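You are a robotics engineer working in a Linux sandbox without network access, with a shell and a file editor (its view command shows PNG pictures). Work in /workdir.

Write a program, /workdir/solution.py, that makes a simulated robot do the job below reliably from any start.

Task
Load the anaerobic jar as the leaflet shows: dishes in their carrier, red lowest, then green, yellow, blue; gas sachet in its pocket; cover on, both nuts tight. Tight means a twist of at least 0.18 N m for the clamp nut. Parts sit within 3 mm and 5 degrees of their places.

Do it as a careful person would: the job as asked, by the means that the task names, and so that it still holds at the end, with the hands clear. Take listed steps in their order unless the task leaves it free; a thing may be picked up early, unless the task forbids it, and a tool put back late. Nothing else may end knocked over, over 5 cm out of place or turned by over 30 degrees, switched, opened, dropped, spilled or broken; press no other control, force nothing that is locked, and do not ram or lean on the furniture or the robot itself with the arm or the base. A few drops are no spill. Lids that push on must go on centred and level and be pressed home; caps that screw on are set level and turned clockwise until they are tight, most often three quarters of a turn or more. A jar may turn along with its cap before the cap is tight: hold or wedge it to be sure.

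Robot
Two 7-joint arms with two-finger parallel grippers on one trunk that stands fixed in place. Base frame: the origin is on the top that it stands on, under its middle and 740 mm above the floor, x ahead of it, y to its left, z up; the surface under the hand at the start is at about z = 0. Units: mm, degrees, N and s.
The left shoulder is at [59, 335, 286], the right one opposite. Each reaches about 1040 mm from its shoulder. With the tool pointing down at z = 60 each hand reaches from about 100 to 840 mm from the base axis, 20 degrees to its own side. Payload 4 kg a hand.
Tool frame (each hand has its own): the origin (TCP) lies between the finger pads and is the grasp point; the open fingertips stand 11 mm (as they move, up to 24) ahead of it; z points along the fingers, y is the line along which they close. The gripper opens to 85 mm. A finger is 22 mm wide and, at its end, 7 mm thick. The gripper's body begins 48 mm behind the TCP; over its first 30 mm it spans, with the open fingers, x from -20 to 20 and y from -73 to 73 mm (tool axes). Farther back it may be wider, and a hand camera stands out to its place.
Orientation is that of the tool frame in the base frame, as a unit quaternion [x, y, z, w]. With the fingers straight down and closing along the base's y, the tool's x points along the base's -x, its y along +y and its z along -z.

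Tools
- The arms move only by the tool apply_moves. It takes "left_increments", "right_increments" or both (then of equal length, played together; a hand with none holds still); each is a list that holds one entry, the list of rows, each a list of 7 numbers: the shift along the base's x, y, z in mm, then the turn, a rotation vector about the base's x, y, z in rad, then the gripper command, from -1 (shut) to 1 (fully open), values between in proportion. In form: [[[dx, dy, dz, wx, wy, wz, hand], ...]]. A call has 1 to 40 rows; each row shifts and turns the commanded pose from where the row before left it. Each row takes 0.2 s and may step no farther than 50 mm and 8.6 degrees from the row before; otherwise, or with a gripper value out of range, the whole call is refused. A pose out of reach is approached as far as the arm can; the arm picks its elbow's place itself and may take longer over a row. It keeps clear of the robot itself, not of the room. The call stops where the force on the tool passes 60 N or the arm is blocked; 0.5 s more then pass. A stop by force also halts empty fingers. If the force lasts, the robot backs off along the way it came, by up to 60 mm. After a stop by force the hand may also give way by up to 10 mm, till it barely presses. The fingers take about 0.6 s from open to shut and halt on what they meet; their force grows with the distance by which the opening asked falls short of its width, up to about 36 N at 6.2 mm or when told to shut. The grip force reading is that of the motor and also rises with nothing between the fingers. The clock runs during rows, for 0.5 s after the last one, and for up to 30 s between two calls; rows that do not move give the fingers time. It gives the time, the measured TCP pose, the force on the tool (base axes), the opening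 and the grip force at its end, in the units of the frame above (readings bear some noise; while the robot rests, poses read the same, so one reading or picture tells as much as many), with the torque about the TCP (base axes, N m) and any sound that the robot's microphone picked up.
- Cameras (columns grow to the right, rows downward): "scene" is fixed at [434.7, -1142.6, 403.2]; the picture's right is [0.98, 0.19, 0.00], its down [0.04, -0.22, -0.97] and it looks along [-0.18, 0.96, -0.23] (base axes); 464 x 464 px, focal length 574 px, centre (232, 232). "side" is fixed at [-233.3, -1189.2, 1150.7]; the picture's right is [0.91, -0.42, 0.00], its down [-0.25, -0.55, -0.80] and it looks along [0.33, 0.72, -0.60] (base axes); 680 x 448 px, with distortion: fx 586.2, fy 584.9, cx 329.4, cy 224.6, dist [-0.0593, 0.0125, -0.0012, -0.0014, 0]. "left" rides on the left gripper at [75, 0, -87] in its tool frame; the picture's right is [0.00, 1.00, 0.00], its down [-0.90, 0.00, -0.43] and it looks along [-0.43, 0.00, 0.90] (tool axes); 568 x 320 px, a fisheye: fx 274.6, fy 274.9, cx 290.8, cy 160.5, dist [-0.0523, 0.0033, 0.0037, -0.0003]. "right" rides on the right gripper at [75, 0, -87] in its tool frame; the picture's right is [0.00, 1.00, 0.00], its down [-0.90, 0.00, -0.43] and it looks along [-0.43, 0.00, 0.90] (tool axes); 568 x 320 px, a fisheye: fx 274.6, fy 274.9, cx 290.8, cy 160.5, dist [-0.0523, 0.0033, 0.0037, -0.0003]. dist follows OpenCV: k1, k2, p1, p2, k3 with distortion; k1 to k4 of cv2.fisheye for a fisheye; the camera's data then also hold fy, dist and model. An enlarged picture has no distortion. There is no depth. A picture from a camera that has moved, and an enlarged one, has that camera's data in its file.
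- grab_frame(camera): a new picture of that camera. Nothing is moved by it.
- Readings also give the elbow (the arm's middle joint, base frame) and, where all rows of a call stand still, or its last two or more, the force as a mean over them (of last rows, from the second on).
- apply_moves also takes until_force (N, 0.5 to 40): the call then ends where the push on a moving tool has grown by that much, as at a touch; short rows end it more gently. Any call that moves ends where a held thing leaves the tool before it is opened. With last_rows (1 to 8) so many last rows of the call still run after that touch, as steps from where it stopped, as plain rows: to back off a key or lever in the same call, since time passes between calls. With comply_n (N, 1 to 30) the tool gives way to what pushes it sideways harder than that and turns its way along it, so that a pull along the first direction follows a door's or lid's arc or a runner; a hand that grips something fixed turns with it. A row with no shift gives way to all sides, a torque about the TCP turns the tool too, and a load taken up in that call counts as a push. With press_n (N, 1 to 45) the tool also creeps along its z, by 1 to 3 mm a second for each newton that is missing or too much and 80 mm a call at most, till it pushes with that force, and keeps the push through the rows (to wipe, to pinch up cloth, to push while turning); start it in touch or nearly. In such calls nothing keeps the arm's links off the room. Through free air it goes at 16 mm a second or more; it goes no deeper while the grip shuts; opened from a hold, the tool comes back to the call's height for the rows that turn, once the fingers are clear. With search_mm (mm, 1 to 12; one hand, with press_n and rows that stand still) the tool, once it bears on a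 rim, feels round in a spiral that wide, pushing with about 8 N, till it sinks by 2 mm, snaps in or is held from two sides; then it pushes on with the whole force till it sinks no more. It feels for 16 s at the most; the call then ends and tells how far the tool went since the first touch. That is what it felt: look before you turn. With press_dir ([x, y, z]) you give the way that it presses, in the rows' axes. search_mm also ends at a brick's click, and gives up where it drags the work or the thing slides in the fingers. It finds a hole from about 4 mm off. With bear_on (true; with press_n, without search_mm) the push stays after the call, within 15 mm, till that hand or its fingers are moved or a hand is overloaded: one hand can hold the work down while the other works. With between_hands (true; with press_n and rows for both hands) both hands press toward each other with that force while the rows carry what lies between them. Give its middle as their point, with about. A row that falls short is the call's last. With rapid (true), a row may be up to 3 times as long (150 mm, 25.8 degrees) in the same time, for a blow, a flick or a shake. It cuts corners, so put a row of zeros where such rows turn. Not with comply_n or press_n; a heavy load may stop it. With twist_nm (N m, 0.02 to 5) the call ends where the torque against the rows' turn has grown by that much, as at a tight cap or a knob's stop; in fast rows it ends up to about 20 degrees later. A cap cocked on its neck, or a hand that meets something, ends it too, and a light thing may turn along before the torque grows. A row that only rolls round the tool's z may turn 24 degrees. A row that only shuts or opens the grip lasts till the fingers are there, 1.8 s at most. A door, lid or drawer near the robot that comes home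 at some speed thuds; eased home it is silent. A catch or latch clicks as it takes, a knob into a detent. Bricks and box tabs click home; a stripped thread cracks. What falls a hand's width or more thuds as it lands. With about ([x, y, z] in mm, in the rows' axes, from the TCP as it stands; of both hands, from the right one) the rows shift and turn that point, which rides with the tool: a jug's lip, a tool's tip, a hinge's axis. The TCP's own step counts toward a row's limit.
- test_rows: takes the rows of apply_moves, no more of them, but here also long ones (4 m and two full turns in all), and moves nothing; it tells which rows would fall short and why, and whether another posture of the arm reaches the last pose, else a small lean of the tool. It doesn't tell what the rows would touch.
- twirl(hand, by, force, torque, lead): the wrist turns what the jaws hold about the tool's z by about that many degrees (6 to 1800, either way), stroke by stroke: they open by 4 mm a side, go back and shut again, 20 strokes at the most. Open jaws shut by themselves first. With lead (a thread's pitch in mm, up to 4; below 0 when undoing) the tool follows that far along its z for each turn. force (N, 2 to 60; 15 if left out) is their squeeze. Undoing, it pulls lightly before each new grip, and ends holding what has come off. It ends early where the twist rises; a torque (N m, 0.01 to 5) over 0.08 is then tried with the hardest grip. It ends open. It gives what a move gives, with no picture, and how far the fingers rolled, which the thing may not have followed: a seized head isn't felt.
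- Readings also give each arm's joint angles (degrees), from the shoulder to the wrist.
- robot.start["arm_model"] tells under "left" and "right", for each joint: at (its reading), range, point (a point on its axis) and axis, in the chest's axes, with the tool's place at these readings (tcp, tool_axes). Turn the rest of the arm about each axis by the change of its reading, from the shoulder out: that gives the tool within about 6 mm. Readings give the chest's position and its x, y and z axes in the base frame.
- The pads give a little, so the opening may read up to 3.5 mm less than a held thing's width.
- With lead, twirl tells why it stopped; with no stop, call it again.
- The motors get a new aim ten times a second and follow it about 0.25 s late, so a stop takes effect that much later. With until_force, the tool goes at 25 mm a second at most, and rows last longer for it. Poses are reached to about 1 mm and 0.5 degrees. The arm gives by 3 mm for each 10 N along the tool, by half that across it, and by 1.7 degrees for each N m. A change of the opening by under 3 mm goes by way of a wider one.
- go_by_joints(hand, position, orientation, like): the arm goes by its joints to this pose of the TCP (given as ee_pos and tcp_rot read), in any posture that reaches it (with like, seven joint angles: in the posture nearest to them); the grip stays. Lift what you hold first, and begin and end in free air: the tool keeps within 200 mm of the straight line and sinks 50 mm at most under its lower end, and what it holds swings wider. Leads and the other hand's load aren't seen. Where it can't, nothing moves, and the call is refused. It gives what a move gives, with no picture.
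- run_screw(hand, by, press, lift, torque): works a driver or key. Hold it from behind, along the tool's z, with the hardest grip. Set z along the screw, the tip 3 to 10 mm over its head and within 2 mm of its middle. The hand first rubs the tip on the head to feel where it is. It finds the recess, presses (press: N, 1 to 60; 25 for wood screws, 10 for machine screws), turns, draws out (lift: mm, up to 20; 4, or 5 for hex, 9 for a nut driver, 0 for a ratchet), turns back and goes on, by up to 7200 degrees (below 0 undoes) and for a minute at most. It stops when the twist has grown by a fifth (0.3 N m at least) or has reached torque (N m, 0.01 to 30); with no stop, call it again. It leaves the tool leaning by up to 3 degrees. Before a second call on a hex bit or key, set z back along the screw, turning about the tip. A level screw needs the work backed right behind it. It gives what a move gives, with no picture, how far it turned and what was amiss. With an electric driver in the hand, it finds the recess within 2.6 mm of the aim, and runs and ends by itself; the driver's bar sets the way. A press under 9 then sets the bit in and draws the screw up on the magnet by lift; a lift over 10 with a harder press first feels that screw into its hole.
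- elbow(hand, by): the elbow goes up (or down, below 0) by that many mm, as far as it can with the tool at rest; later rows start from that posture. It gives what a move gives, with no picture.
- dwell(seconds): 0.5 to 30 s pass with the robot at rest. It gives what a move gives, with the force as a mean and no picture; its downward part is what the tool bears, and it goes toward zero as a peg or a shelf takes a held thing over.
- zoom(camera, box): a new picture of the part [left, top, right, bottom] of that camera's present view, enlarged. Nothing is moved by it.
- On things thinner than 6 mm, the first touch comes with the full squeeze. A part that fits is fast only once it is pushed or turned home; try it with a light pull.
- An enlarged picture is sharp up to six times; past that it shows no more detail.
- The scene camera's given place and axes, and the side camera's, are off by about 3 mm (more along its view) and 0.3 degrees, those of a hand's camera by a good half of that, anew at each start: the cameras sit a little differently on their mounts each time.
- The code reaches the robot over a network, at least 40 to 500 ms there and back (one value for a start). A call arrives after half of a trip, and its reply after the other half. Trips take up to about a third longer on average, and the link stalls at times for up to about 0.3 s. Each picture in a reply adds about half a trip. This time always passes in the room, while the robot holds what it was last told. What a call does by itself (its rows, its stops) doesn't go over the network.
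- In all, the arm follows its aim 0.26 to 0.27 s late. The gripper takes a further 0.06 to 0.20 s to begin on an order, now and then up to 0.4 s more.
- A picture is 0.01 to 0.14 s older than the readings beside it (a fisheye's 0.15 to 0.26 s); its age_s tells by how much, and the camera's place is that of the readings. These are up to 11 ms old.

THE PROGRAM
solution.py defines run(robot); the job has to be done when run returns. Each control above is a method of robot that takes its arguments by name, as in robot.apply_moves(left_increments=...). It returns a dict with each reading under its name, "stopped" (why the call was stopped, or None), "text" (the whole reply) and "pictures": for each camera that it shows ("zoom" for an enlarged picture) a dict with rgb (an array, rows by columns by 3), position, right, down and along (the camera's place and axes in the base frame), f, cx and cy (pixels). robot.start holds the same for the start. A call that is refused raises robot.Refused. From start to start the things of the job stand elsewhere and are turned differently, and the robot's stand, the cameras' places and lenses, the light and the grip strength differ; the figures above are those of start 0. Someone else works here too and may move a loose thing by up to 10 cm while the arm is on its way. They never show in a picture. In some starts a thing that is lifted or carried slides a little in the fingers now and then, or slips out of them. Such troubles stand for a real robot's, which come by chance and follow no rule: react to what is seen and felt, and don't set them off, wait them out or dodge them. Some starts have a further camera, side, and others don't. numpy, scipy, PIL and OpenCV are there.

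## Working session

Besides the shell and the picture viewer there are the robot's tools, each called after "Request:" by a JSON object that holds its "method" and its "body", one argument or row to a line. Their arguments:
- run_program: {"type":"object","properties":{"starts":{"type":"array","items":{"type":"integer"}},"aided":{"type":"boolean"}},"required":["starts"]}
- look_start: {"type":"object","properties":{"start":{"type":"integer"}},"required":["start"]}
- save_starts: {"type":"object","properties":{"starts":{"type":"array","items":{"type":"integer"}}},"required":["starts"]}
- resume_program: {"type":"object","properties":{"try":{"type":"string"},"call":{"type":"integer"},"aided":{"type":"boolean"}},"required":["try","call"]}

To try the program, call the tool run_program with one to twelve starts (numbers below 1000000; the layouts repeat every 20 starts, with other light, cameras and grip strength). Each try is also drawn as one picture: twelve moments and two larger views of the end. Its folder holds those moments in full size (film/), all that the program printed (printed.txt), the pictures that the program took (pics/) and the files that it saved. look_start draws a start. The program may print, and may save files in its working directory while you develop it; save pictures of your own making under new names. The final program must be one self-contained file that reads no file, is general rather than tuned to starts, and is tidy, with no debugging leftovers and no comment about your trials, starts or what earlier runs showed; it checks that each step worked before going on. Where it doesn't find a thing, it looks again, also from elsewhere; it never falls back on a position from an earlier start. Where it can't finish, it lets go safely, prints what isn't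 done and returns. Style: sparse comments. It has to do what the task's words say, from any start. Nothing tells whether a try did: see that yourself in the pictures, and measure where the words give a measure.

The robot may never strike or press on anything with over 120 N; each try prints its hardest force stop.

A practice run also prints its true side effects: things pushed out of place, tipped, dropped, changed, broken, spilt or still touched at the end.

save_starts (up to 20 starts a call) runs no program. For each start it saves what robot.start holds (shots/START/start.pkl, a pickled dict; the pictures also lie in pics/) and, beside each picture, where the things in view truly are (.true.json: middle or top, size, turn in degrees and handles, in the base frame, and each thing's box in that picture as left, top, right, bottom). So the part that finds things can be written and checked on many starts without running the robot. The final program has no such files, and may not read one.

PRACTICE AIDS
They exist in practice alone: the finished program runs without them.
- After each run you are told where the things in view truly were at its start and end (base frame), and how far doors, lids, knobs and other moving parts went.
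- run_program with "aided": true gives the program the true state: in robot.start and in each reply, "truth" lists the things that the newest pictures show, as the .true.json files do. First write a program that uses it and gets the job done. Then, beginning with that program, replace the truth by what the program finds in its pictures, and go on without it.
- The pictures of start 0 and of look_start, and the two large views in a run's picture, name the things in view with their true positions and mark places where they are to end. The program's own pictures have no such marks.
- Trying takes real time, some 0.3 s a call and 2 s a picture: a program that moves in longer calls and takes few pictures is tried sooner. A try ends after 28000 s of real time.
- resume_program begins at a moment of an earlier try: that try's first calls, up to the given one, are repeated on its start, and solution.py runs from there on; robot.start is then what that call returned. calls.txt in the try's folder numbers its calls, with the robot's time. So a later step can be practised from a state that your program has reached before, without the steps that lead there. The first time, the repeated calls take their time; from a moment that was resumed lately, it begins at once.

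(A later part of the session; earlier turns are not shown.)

```bash
cd /workdir/dev; wc -l parts/*.py; cat parts/10_base.py parts/20_view.py
```

```text
   83 parts/10_base.py
  250 parts/20_view.py
  150 parts/30_parts.py
  141 parts/40_arm.py
  141 parts/50_plan.py
  140 parts/60_hands.py
  122 parts/70_job.py
 1027 total
"""Loads the anaerobic jar: dishes into the carrier, carrier and sachet into the jar, cover, nuts.

Units are mm, degrees and N. Poses are 4 x 4 matrices; a part's origin is the middle of its foot.
"""
import functools
import itertools

import cv2
import numpy as np
from scipy import ndimage
from scipy.spatial import cKDTree
from scipy.spatial.transform import Rotation


class Trouble(Exception):
    """A step did not work and may be tried again."""


def place(x=0.0, y=0.0, z=0.0, yaw=0.0):
    c, s = np.cos(np.radians(yaw)), np.sin(np.radians(yaw))
    return np.array([[c, -s, 0, x], [s, c, 0, y], [0, 0, 1, z], [0, 0, 0, 1.0]])


def turn(vector):
    pose = np.eye(4)
    pose[:3, :3] = Rotation.from_rotvec(vector, degrees=True).as_matrix()
    return pose


def tool(x, y, z, yaw, pitch=0.0):
    """Fingers down, camera looking along yaw; a positive pitch swings the fingers to the camera's side."""
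    return place(x, y, z, yaw) @ turn([0, 180 + pitch, 0])


def raised(pose, by):
    return place(z=by) @ pose


def at_height(pose, z):
    return raised(pose, z - pose[2, 3])


def carry(pose, points):
    return np.asarray(points, float) @ pose[:3, :3].T + pose[:3, 3]


def inverse(pose):
    return np.linalg.inv(pose)


def yaw_of(pose):
    return np.degrees(np.arctan2(-pose[0, 1], pose[1, 1]))


def tilt_of(pose):
    return np.degrees(np.arccos(np.clip(pose[2, 2], -1, 1)))


def wrap(angle, period=360.0):
    return (angle + period / 2) % period - period / 2


def turn_between(a, b):
    return Rotation.from_matrix(b[:3, :3] @ a[:3, :3].T).as_rotvec(degrees=True)


def apart(a, b):
    return float(np.linalg.norm(a[:2, 3] - b[:2, 3]))


def unit(v):
    return v / (np.linalg.norm(v, axis=-1, keepdims=True) + 1e-12)


def ramp(value, low, high):
    return np.clip((value - low) / (high - low), 0.0, 1.0)


def note(*words):  #dev
    link = getattr(note, "link", None)  #dev
    text = " ".join(str(np.round(np.r_[w[:3, 3], yaw_of(w), min(tilt_of(w), 180 - tilt_of(w))], 2).tolist()) if getattr(w, "shape", 0) == (4, 4)  #dev
                    else str(np.round(w, 2).tolist()) if isinstance(w, (np.ndarray, float)) else str(w) for w in words)  #dev
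    print(f"[{getattr(link, 'count', 0)} {link.state['time']:.0f}s]" if link else "", text)  #dev
# ---------------------------------------------------------------- pictures and edge fitting

CAMERA_AT = np.array([75.0, 0.0, -87.0])
ANY, LIGHTER, DARKER = np.zeros(3), np.ones(3) / 3, -np.ones(3) / 3
REDDER = np.array([0.7, -0.4, -0.3])


def tip_ahead(opening):
    """How far the fingertips stand ahead of the TCP."""
    return np.sqrt(57.5 ** 2 - (opening / 2 - 5.7) ** 2) - 33.0


def hand_boxes(opening):
    """The hand as boxes (low corner, high corner) in the tool frame, the fingers' six first."""
    half, tip = opening / 2, tip_ahead(opening)
    finger = [((-11, half, tip - 38), (11, half + 7, tip)),
              ((-11, half + 7, tip - 42), (11, half + 14, tip - 8)),
              ((-20, min(half, 15), -85), (20, half + 31, tip - 38))]
    mirrored = [((low[0], -high[1], low[2]), (high[0], -low[1], high[2])) for low, high in finger]
    return [*finger, *mirrored,
            ((-20, -70, -90), (20, 70, -62)), ((66, -17, -114), (102, 17, -78)), ((38, -10, -126), (70, 10, -100)),
            ((-54, -18, -118), (-22, 18, -79)), ((-38, -38, -140), (38, 38, -97)), ((30, -46, -163), (80, 46, -138)),
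            ((-45, -45, -350), (45, 45, -140))]


def box_points(low, high, spacing):
    axes = [np.linspace(a, b, int(np.ceil((b - a) / spacing)) + 1) for a, b in zip(low, high)]
    return np.stack(np.meshgrid(*axes, indexing="ij"), -1).reshape(-1, 3)


def shift(change):
    """The small motion (x, y, z, and a rotation vector) as a pose."""
    pose = turn(change[3:])
    pose[:3, 3] = change[:3]
    return pose


class View:
    """A picture from a hand's camera; mount is that camera's offset from its given place."""

    def __init__(self, picture, mount, tool_pose, opening):
        self.rgb = np.asarray(picture["rgb"], np.float32)
        self.mount, self.tool = mount, tool_pose
        self.given = place(*picture["position"])
        self.given[:3, :3] = np.column_stack([picture[k] for k in ("right", "down", "along")])
        self.focal = np.array([picture["f"], picture.get("fy", picture["f"])])
        self.centre = np.array([picture["cx"], picture["cy"]])
        self.fisheye = np.array(picture["dist"]) if picture.get("model") == "fisheye" else None
        self.clear = np.ones(self.rgb.shape[:2], np.uint8)
        if self.fisheye is not None:
            self.clear[:] = 0
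            cv2.circle(self.clear, (self.rgb.shape[1] // 2, self.rgb.shape[0] // 2), self.rgb.shape[1] // 2 - 8, 1, -1)
        for low, high in hand_boxes(opening)[:6]:
            self.hide(carry(tool_pose, box_points(np.subtract(low, 1.5), np.add(high, 1.5), 12)))

    @property
    def camera(self):
        return self.given @ shift(self.mount)

    def hide(self, points):
        pixels = np.clip(self.project(points), -5000, 5000).astype(np.int32)
        cv2.fillConvexPoly(self.clear, cv2.convexHull(pixels), 0)

    def project(self, points, mount=None):
        camera = self.camera if mount is None else self.given @ shift(mount)
        local = (points - camera[:3, 3]) @ camera[:3, :3]
        if self.fisheye is None:
            scale = 1 / np.maximum(local[..., 2], 1.0)
        else:
            off = np.hypot(local[..., 0], local[..., 1]) + 1e-9
            angle = np.arctan2(off, local[..., 2])
            scale = angle * np.polyval([*self.fisheye[::-1], 1], np.minimum(angle, 1.5) ** 2) / off
        return self.centre + self.focal * local[..., :2] * scale[..., None]

    def sample(self, pixels, image=None):
        image = self.rgb if image is None else image
        flat = pixels.reshape(-1, 2).astype(np.float32)
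        padded = np.zeros((-(-len(flat) // 1024) * 1024, 2), np.float32)
        padded[:len(flat)] = flat
        values = cv2.remap(image, padded.reshape(-1, 1024, 2), None, cv2.INTER_LINEAR)
        return values.reshape(len(padded), -1)[:len(flat)].reshape(pixels.shape[:-1] + image.shape[2:])

    def sees(self, pixels):
        return self.sample(pixels, self.clear) > 0


def arc(radius, z, centre=(0, 0), start=0.0, end=360.0, spacing=3.0):
    """Edge points as rows of position, outward normal and tangent."""
    count = max(4, int(radius * np.radians(end - start) / spacing))
    angle = np.radians(start + (np.arange(count) + 0.5) * (end - start) / count)
    c, s, zero = np.cos(angle), np.sin(angle), np.zeros(count)
    return np.column_stack([centre[0] + radius * c, centre[1] + radius * s, zero + z, c, s, zero, -s, c, zero])


def line(start, end, normal, spacing=2.0):
    start, end = np.array(start, float), np.array(end, float)
    count = max(2, int(np.linalg.norm(end - start) / spacing))
    points = start + (np.arange(count)[:, None] + 0.5) / count * (end - start)
    return np.column_stack([points, np.tile([*unit(np.array(normal, float)), *unit(end - start)], (count, 1))])


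def rectangle(x0, x1, y0, y1, z, inset=1.0, spacing=2.0):
    return np.vstack([line((x0 + inset, y0, z), (x1 - inset, y0, z), (0, -1, 0), spacing),
                      line((x0 + inset, y1, z), (x1 - inset, y1, z), (0, 1, 0), spacing),
                      line((x0, y0 + inset, z), (x0, y1 - inset, z), (-1, 0, 0), spacing),
                      line((x1, y0 + inset, z), (x1, y1 - inset, z), (1, 0, 0), spacing)])


def facing(edges, eye):
    return np.sum((eye - edges[:, :3]) * edges[:, 3:6], axis=1) > 0


def far_side(edges, eye):
    return edges[~facing(edges, eye)]


def near_side(edges, eye):
    return edges[facing(edges, eye)]


def outline(top, foot_z, eye):
    """The silhouette of an upright prism, given its top edge."""
    edges = top.copy()
    edges[facing(top, eye), 2] = foot_z
    return edges


def flanks(centre, radius, low, high, eye):
    """The two silhouette lines of an upright cylinder."""
    way = eye[:2] - centre
    half = np.arccos(min(1.0, radius / (np.linalg.norm(way) + 1e-9)))
    lines = []
    for angle in np.arctan2(way[1], way[0]) + np.array([half, -half]):
        normal = np.array([np.cos(angle), np.sin(angle)])
        foot = centre + radius * normal
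        lines.append(line((*foot, low), (*foot, high), (*normal, 0), 3.0))
    return np.vstack(lines)


def half_turned(edges):
    return np.vstack([edges, edges * np.tile([-1, -1, 1], 3)])


def marked(*groups):
    """Joins (edges, colour step going outward) pairs into one table."""
    return np.vstack([np.column_stack([edges, np.tile(step, (len(edges), 1))]) for edges, step in groups])


def drawn(view, shape, pose):
    """The shape's edges that the view can show: table, pixels, pixel normals and pixels per mm."""
    edges = shape(carry(inverse(pose), view.camera[:3, 3]))
    pixels, outer, ahead = (view.project(carry(pose, edges[:, :3] + step))
                            for step in (0, 0.2 * edges[:, 3:6], 0.2 * edges[:, 6:9]))
    normals = unit((ahead - pixels)[:, ::-1] * [1, -1])
    normals *= np.sign(np.sum(normals * (outer - pixels), axis=1))[:, None]
    scale = view.focal[0] / np.linalg.norm(carry(pose, edges[:, :3]) - view.camera[:3, 3], axis=1)
    keep = view.sees(pixels + 3 * normals) & view.sees(pixels - 3 * normals)
    return edges[keep], pixels[keep], normals[keep], scale[keep]


def contrast(inner, outer, expected):
    """The colour step across an edge against the local brightness, counted only the expected way."""
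    step = (outer - inner) / ((inner + outer).mean(-1, keepdims=True) / 2 + 25)
    return np.where(expected.any(-1), np.sum(step * expected, -1), np.linalg.norm(step, axis=-1) / np.sqrt(3))


def trace(view, shape, pose, within):
    """Looks across each edge, within so many mm, for where the picture has it."""
    edges, pixels, normals, scale = drawn(view, shape, pose)
    if len(edges) < 8:
        raise Trouble("too little of the part is in view")
    span = np.maximum(within * scale, 2.0)
    along = np.linspace(-1, 1, 41)
    probes = pixels[:, None] + (span[:, None] * along)[..., None] * normals[:, None]
    gap = np.maximum(1.0, span / 16)[:, None, None] * normals[:, None]
    image = cv2.GaussianBlur(view.rgb, (0, 0), 0.8)
    inner, outer = view.sample(probes - gap, image), view.sample(probes + gap, image)
    level = (inner + outer).mean((1, 2), keepdims=True) / 2 + 25
    step, expected = (outer - inner) / level, edges[:, None, 9:]
    response = np.where(expected.any(-1), np.sum(step * expected, -1), np.linalg.norm(step, axis=-1) / np.sqrt(3))
    peaks = response * (response >= ndimage.maximum_filter1d(response, 3, axis=1))
    best = 1 + np.argmax((np.sqrt(np.maximum(peaks, 0)) * (1 - 0.6 * along ** 2))[:, 1:-1], axis=1)
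    before, here, after = (response[np.arange(len(best)), best + k] for k in (-1, 0, 1))
    fine = np.clip((before - after) / (2 * np.minimum(before - 2 * here + after, -1e-9)), -0.5, 0.5)
    found = pixels + ((along[best] + fine / 20) * span)[:, None] * normals
    return edges[:, :3], found, normals / scale[:, None], ramp(here, 0.012, 0.06) * (here >= np.maximum(before, after))


FLAT, LEVEL, FREE = (0, 1, 5), (0, 1, 2, 5), (0, 1, 2, 3, 4, 5)


def fit(views, shape, pose, free=FLAT, ranges=(3.0, 1.5, 0.8, 0.6), mounts=False, stiffness=0.02):
    """Moves the pose (and the camera's mount, if asked) onto the pictures' edges.

    Returns the pose and the share of the shape's edges that were found in their place.
    """
    free = list(free)
    for within in ranges:
        traces = [trace(view, shape, pose, within) for view in views]

        def moved(values):
            change = np.zeros(6)
            change[free] = values[:len(free)]
            return pose @ shift(change)

        def misses(values):
            mount, trial = values[len(free):] if mounts else None, moved(values)
            return np.concatenate([np.sum((view.project(carry(trial, points), mount) - found) * normals, axis=1)
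                                   for view, (points, found, normals, _) in zip(views, traces)])

        strength = np.concatenate([entry[3] for entry in traces])
        values = np.r_[np.zeros(len(free)), views[0].mount if mounts else []]
        prior = np.r_[np.full(len(free), stiffness), [0.3, 0.3, 0.3, 3, 3, 3] if mounts else []]
        slopes = np.column_stack([(misses(values + 0.01 * step) - misses(values)) / 0.01 for step in np.eye(len(values))])
        for width in within * np.array([1.0, 0.5, 0.3, 0.25, 0.25]):
            miss = misses(values)
            weighted = slopes.T * (strength / (1 + (miss / width) ** 2) ** 2)
            values = values - np.linalg.solve(weighted @ slopes + np.diag(prior ** 2), weighted @ miss + prior ** 2 * values)
        share = float(np.mean(strength * (np.abs(misses(values)) < 0.45)))
        pose = moved(values)
        if mounts:
            views[0].mount[:] = values[len(free):]
    return pose, share


def search(view, shape, pose, radius, yaws=(0.0,), step=2.0):
    """The best few places for the shape within a radius of the pose, the best first."""
    offsets = box_points((-radius, -radius, 0), (radius, radius, 0), step)
    offsets = offsets[np.linalg.norm(offsets, axis=1) <= radius + 0.1]
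    per_mm = view.focal[0] / np.linalg.norm(pose[:3, 3] - view.camera[:3, 3])
    image = cv2.GaussianBlur(view.rgb, (0, 0), max(0.7, 0.3 * step * per_mm))
    found = []
    for yaw in yaws:
        trial = pose @ place(yaw=yaw)
        edges, _, normals, scale = drawn(view, shape, trial)
        if len(edges) < 8:
            continue
        some = slice(None, None, len(edges) // 160 + 1)
        edges, gap = edges[some], (normals * np.maximum(0.6 * step * scale, 1.0)[:, None])[some]
        pixels = view.project(carry(trial, edges[:, :3]) + offsets[:, None])
        response = contrast(view.sample(pixels - gap, image), view.sample(pixels + gap, image), edges[:, 9:])
        scores = np.mean(np.tanh(response / 0.12) * view.sees(pixels - gap) * view.sees(pixels + gap), axis=1)
        found += [(scores[k], place(*offsets[k]) @ trial) for k in np.argsort(-scores)[:12]]
    best = []
    for _, trial in sorted(found, key=lambda entry: -entry[0]):
        if all(apart(trial, other) > 1.6 * step or abs(wrap(yaw_of(trial) - yaw_of(other))) > 12 for other in best):
            best.append(trial)
    return best[:3]
```

```bash
cd /workdir/dev; cat parts/30_parts.py parts/40_arm.py
```

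```text
# ---------------------------------------------------------------- the parts

STUD_X, STUD_TOP, RIM, SEAT_Y, POCKET_Y, JAR_FLOOR = 83.0, 138.0, 118.0, -14.2, 39.0, 8.0
DISH_RADIUS, DISH_HEIGHT, TRAY, SACHET_FOOT, COVER_PLATE = 28.5, 15.0, 3.0, 5.0, 9.0
YELLOWER = np.array([0.5, 0.0, -0.5])
TINTS = {"red": (0.7, -0.35, -0.35), "green": (-0.6, 0.7, -0.1), "yellow": (0.4, 0.3, -0.7), "blue": (-0.65, -0.05, 0.7)}


def studs(eye, low):
    return np.vstack([flanks(np.array([x, 0.0]), 3.0, low, STUD_TOP - 1.5, eye) for x in (STUD_X, -STUD_X)])


def jar_edges(eye):
    lug = np.vstack([line((74, 12, 115.5), (92, 12, 115.5), (0, 1, 0)), line((74, -12, 115.5), (92, -12, 115.5), (0, -1, 0)),
                     line((94, -10, 115.5), (94, 10, 115.5), (1, 0, 0))])
    return marked((arc(64.9, RIM, spacing=5), REDDER), (arc(67.8, RIM, spacing=5), -REDDER),
                  (outline(half_turned(lug), 110, eye), LIGHTER), (studs(eye, 122), ANY),
                  (far_side(arc(39.4, 13.5, (0, SEAT_Y)), eye), DARKER),
                  (far_side(rectangle(-25, 25, 30.5, 47.6, 60), eye), DARKER))


def cover_edges(eye):
    rim = np.vstack([arc(72, COVER_PLATE, start=14, end=166, spacing=4), arc(12, COVER_PLATE, (STUD_X, 0), -75, 75, 1.5)])
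    return marked((far_side(half_turned(rim), eye), ANY), (near_side(half_turned(rim), eye), DARKER),
                  (near_side(half_turned(arc(3.8, COVER_PLATE, (STUD_X, 0), spacing=1)), eye), LIGHTER),
                  (outline(arc(14, 35, spacing=2.5), COVER_PLATE, eye), LIGHTER),
                  (near_side(half_turned(arc(6.7, COVER_PLATE, (0, 52), spacing=1.5)), eye), -YELLOWER))


def closed_jar_edges(eye):
    return np.vstack([moved_edges(cover_edges, place(z=RIM), eye), marked((studs(eye, RIM + COVER_PLATE + 1), ANY))])


def carrier_edges(eye):
    rods = np.vstack([flanks(np.array([x, -18.0]), 1.95, 10, 62, eye) for x in (26, -26)])
    return marked((arc(33.9, 2.5, start=110, end=430), ANY), (rods, ANY),
                  (outline(rectangle(-10.6, 10.6, 29.7, 40.6, 99, 2, 1), 79.5, eye), LIGHTER))


def dish_edges(tint, eye):
    band = arc(28.45, 12.05, spacing=2.5)
    return marked((outline(band, 3.2, eye), -tint), (near_side(band, eye)[::2], ANY),
                  (rectangle(-15, 15, -16.5, -5.5, 15.4, 1, 1.3), -tint))


def sachet_edges(eye, lowest=4.0):
    face = 3.7 * np.sign(eye[1])
    bands = [line((-16, face, z), (16, face, z), (0, 0, way)) for z, way in ((89.4, 1), (80.9, -1), (14.2, 1), (5.7, -1))
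             if z > lowest and abs(eye[1]) > 15]
    sides = [flanks(np.array(corner), 3.3, lowest, 90, eye) for corner in itertools.product((16.6, -16.6), (0.4, -0.4))]
    sides = [side[(side[:, 3:5] * corner >= 0).all(1)] for side, corner in zip(sides, itertools.product((1, -1), (1, -1)))]
    return marked((far_side(rectangle(-19.5, 19.5, -4, 4, 95, 2, 1), eye), ANY), (np.vstack(sides), ANY),
                  *[(band, -YELLOWER) for band in bands])


def nut_edges(eye):
    angles = np.radians(np.arange(25) * 15)
    corners = np.column_stack([np.cos(angles), np.sin(angles)]) * np.where(np.arange(25) % 2, 12.45, 13.5)[:, None]
    star = np.vstack([line((*a, 16.9), (*b, 16.9), (b[1] - a[1], a[0] - b[0], 0), 1.2) for a, b in zip(corners, corners[1:])])
    return marked((outline(star, 5, eye), -REDDER), (arc(3.35, 17.4, spacing=0.7), LIGHTER))


def moved_edges(shape, offset, eye):
    edges = shape(carry(inverse(offset), eye))
    edges[:, :9] = (edges[:, :9].reshape(-1, 3, 3) @ offset[:3, :3].T).reshape(-1, 9)
    edges[:, :3] += offset[:3, 3]
    return edges


def past_stack(edges, top, eye):
    """The edges that a stack of dishes of this height does not hide."""
    points = edges[:, :3]
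    shares = np.clip((top - points[:, 2:]) / (eye[2] - points[:, 2:]), 0, 1) * np.linspace(0.1, 1, 8)
    rays = points[:, None, :2] + shares[..., None] * (eye - points)[:, None, :2]
    return edges[(np.linalg.norm(rays, axis=2) > DISH_RADIUS + 0.5).all(1)]


def drum(radius, top, centre=(0, 0), inner=0.0):
    """Points on the side and the top of an upright cylinder or tube."""
    side = [arc(radius, z, centre, spacing=7)[:, :3] for z in np.arange(top, 0, -12)]
    return np.vstack(side + [arc(r, top, centre, spacing=7)[:, :3] for r in np.arange(inner, radius, 10)])


def block(half_x, y0, y1, z0, z1):
    return box_points((-half_x, y0, z0), (half_x, y1, z1), 8)


class Grip:
    """The tool's pose on a part, from the point where the fingertips come to lie."""

    def __init__(self, tips, yaw, pitch, width, cost=0.0):
        x, y, z = tips
        lift = 11 * abs(np.sin(np.radians(pitch))) if z < 10 else 0.0
        self.pose = tool(x, y, z + lift, yaw, pitch) @ place(z=-tip_ahead(width))
        self.width, self.pitch, self.cost = width, pitch, cost + abs(pitch) / 150


class Kind:
    """edges: what pictures show of it; solid: points on its surface; period: the turn after which it looks the same."""

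    def __init__(self, edges, solid, period, grips=()):
        self.edges, self.solid, self.period, self.grips = edges, np.vstack(solid), period, grips
        self.radius, self.height = np.linalg.norm(self.solid[:, :2], axis=1).max(), self.solid[:, 2].max()


PITCHES = (0, 14, -14, 28, -28)
STUDS = [(STUD_X, 0), (-STUD_X, 0)]
JAR = Kind(jar_edges, [drum(72, RIM, inner=58), *[drum(13, 116, at) for at in STUDS], *[drum(3, STUD_TOP, at) for at in STUDS]], 360)
CARRIER = Kind(carrier_edges, [drum(34, TRAY), drum(1.8, 65, (26, -17.8)), drum(1.8, 65, (-26, -17.8)),
                               block(6, 29.5, 32.5, 0, 80), block(10.5, 29.7, 40.4, 80, 100)], 360,
               [Grip((0, 35, 82), yaw, pitch, 11) for yaw in (0, 180) for pitch in PITCHES]
               + [Grip((0, 35, 82), yaw, pitch, 21, 0.45) for yaw in (90, -90) for pitch in PITCHES])
DISH_GRIPS = ([Grip((0, 6, 4), yaw, 0, 57) for yaw in (90, -90)]
              + [Grip((0, 0, 4), yaw, pitch, 57, 0.05) for yaw in range(0, 360, 30) for pitch in PITCHES])
DISHES = {colour: Kind(functools.partial(dish_edges, np.array(tint)), [drum(DISH_RADIUS, DISH_HEIGHT)], 360, DISH_GRIPS)
          for colour, tint in TINTS.items()}
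SACHET = Kind(sachet_edges, [block(20, -4, 4, 0, 95)], 180,
              [Grip((0, -6, 83), yaw, pitch, 40) for yaw in (90, -90) for pitch in PITCHES])
STAND = Kind(None, [block(35, -25, 25, 0, 4), block(26, -10, 10, 4, 30)], 180)
COVER = Kind(cover_edges, [drum(72, COVER_PLATE), drum(14, 36), drum(7, 21, (0, 52)), drum(7, 21, (0, -52)),
                           *[drum(12, COVER_PLATE, at) for at in STUDS]], 180,
             [Grip((0, 0, 14), side + off, pitch, 28, abs(off) / 300) for side in (90, -90) for off in (0, 25, -25)
              for pitch in PITCHES[:3]])
NUT = Kind(nut_edges, [drum(13, 17)], 30, [Grip((0, 0, 7), yaw, pitch, 25) for yaw in range(15, 360, 30) for pitch in PITCHES])


class Part:
    """A thing of the job; it rides with its holder, which is another part, an arm or None for the bench."""

    def __init__(self, name, kind):
        self.name, self.kind, self.holder, self.offset = name, kind, None, None

    @property
    def pose(self):
        return self.offset if self.holder is None else self.holder.pose @ self.offset

    def seen_at(self, pose):
        self.offset = pose if self.holder is None else inverse(self.holder.pose) @ pose

    def pass_to(self, holder):
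        pose, self.holder = self.pose, holder
        self.seen_at(pose)

    def rides_on(self, other):
        return self is other or self.holder is other or (isinstance(self.holder, Part) and self.holder.rides_on(other))

    def twins(self, pose):
        return [pose @ place(yaw=yaw) for yaw in range(0, 360, self.kind.period)]


# ---------------------------------------------------------------- arms

FULL_OPENING, STRIDE, SPIN = 85.0, 45.0, 8.4


class Arm:
    def __init__(self, link, side):
        self.link, self.side = link, side
        self.outward = 1 if side == "left" else -1
        model = link.reply["arm_model"][side]
        joints = np.array(model["point"]) + link.reply["chest position"]
        self.shoulder = np.array([*joints[0, :2], joints[1, 2]])
        self.upper = np.linalg.norm(joints[3] - self.shoulder)
        self.fore = np.linalg.norm(joints[5] - joints[3])
        self.hand = np.linalg.norm(np.subtract(model["tcp"], model["point"][5]))
        self.mount = np.zeros(6)
        self.grip = 1.0
        self.first_view = View(link.reply["pictures"][side], self.mount, self.pose, self.opening)
        self.rest = tool(290, self.shoulder[1], 400, 90 * self.outward)

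    def reading(self, name):
        return np.array(self.link.state[f"{self.side}_{name}"], float)

    @property
    def pose(self):
        pose = place(*self.reading("ee_pos"))
        pose[:3, :3] = Rotation.from_quat(self.reading("tcp_rot")).as_matrix()
        return pose

    @property
    def opening(self):
        return float(self.reading("width"))

    def posture(self, pose):
        """With the elbow up: elbow and wrist points, and the elbow, wrist bend and roll angles."""
        axis = pose[:3, 2]
        wrist = pose[:3, 3] - self.hand * axis
        dx, dy, dz = wrist - self.shoulder
        out = np.hypot(dx, dy) + 1e-9
        cosine = (out ** 2 + dz ** 2 - self.upper ** 2 - self.fore ** 2) / (2 * self.upper * self.fore)
        bend = np.arccos(np.clip(cosine, -1, 1))
        lean = np.arctan2(out, dz) - np.arctan2(self.fore * np.sin(bend), self.upper + self.fore * np.cos(bend))
        elbow = self.shoulder + self.upper * np.array([np.sin(lean) * dx / out, np.sin(lean) * dy / out, np.cos(lean)])
        fore = unit(wrist - elbow)
        across = np.array([-dy, dx, 0.0]) / out
        hinge = np.cross(fore, axis)
        hinge = hinge * np.sign(hinge @ across) + 0.05 * across
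        roll = np.arctan2(hinge @ pose[:3, 0], -hinge @ pose[:3, 1])
        flex = np.arccos(np.clip(fore @ axis, -1, 1))
        return elbow, wrist, np.degrees(bend), np.degrees(flex), np.degrees(roll)

    def reach(self, pose):
        """From 0 (out of reach) to 1 (all joints well inside their ranges)."""
        _, wrist, bend, flex, roll = self.posture(pose)
        out = wrist[:2] - self.shoulder[:2]
        bearing = np.degrees(np.arctan2(out[1], out[0])) * self.outward
        return float(min(ramp(bend, 143.5, 137), ramp(bend, 18, 40), ramp(flex, 114, 102), ramp(abs(roll), 170, 115),
                         ramp(np.linalg.norm(out), 150, 220), ramp(bearing, -125, -105), ramp(bearing, 75, 50)))

    def sweep(self, start, end):
        """Poses from start to end round the arm's base, the wrist rolling the way that it can."""
        ends = []
        for pose in (start, end):
            x, y = pose[:2, 3] - self.shoulder[:2]
            lean = Rotation.from_matrix((inverse(tool(0, 0, 0, yaw_of(pose))) @ pose)[:3, :3]).as_rotvec(degrees=True)
            bearing = np.degrees(np.arctan2(y, x))
            roll = self.posture(pose)[4]
            roll += wrap(yaw_of(pose) - bearing + 180 - roll)
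            ends.append(np.array([np.hypot(x, y), bearing, pose[2, 3], roll + bearing - 180, *lean]))
        change = ends[1] - ends[0]
        length = np.linalg.norm([change[0], np.radians(change[1]) * max(ends[0][0], ends[1][0]), change[2]])
        count = int(max(length / STRIDE, np.linalg.norm(change[3:]) / SPIN) * 1.05) + 1
        poses = []
        for out, bearing, z, yaw, *lean in np.linspace(*ends, count + 1):
            x, y = self.shoulder[:2] + out * np.array([np.cos(np.radians(bearing)), np.sin(np.radians(bearing))])
            poses.append(tool(x, y, z, yaw) @ turn(lean))
        return poses

    def rows(self, poses, step, spin):
        """Rows through the poses, slowing down at the ends and at corners."""
        poses = [self.pose, *poses]
        legs = [np.r_[b[:3, 3] - a[:3, 3], turn_between(a, b)] for a, b in zip(poses, poses[1:])]
        legs = [leg for leg in legs if np.abs(leg).max() > 0.02] or [np.zeros(6)]
        rows = []
        for before, leg, after in zip([None, *legs], legs, [*legs[1:], None]):
            size = max(np.linalg.norm(leg[:3]) / step, np.linalg.norm(leg[3:]) / spin)
            shares = np.ones(max(1, int(np.ceil(size))))
            if np.linalg.norm(leg[:3]) > 12 < step:
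                if before is None or unit(before[:3]) @ unit(leg[:3]) < 0.7:
                    shares = np.r_[0.4, shares]
                if after is None or unit(after[:3]) @ unit(leg[:3]) < 0.7:
                    shares = np.r_[shares, 0.5, 0.2]
            rows += [np.r_[leg[:3], np.radians(leg[3:])] * share for share in shares / shares.sum()]
        return [[*map(float, row), self.grip] for row in rows]

    def still(self, count):
        return [[0.0] * 6 + [self.grip]] * count

    def play(self, rows, **options):
        for first in range(0, len(rows), 40):
            reply = self.link.call("apply_moves", **{f"{self.side}_increments": [rows[first:first + 40]]}, **options)
            if reply["stopped"]:
                return reply["stopped"]
        return None

    def follow(self, poses, step=STRIDE, pause=0, **options):
        """Goes through the poses; returns why it stopped short, if it did."""
        return self.play(self.rows(poses, step, SPIN) + self.still(pause), **options)

    def can_follow(self, poses):
        rows = self.rows(poses[::-(len(poses) // 30 + 2)][::-1], 1e4, 1e4)
        return "every row is in reach" in self.link.call("test_rows", **{f"{self.side}_increments": [rows]})

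    def settle(self, pose, within=0.5, tries=4):
        for _ in range(tries):
            off = pose[:3, 3] - self.pose[:3, 3]
            if np.linalg.norm(off * [1, 1, 0.5]) < within and np.linalg.norm(turn_between(self.pose, pose)) < 0.3:
                return
            self.follow([pose], step=10)

    def set_opening(self, opening):
        self.grip = float(np.clip(2 * opening / FULL_OPENING - 1, -1, 1))
        self.play(self.still(1))


class Link:
    """Passes calls to the robot and keeps its latest readings."""

    def __init__(self, robot):
        self.robot, self.reply, self.state = robot, robot.start, dict(robot.start)
        note.link = self  #dev

    def call(self, name, **arguments):
        self.reply = getattr(self.robot, name)(**arguments)
        self.state.update(self.reply)
        self.count = getattr(self, "count", 0) + 1  #dev
        self.shots = getattr(self, "shots", 0) + (name in ("zoom", "grab_frame"))  #dev
        if self.reply.get("stopped"): note("   STOP", name, self.reply["stopped"][:100])  #dev
        return self.reply
```

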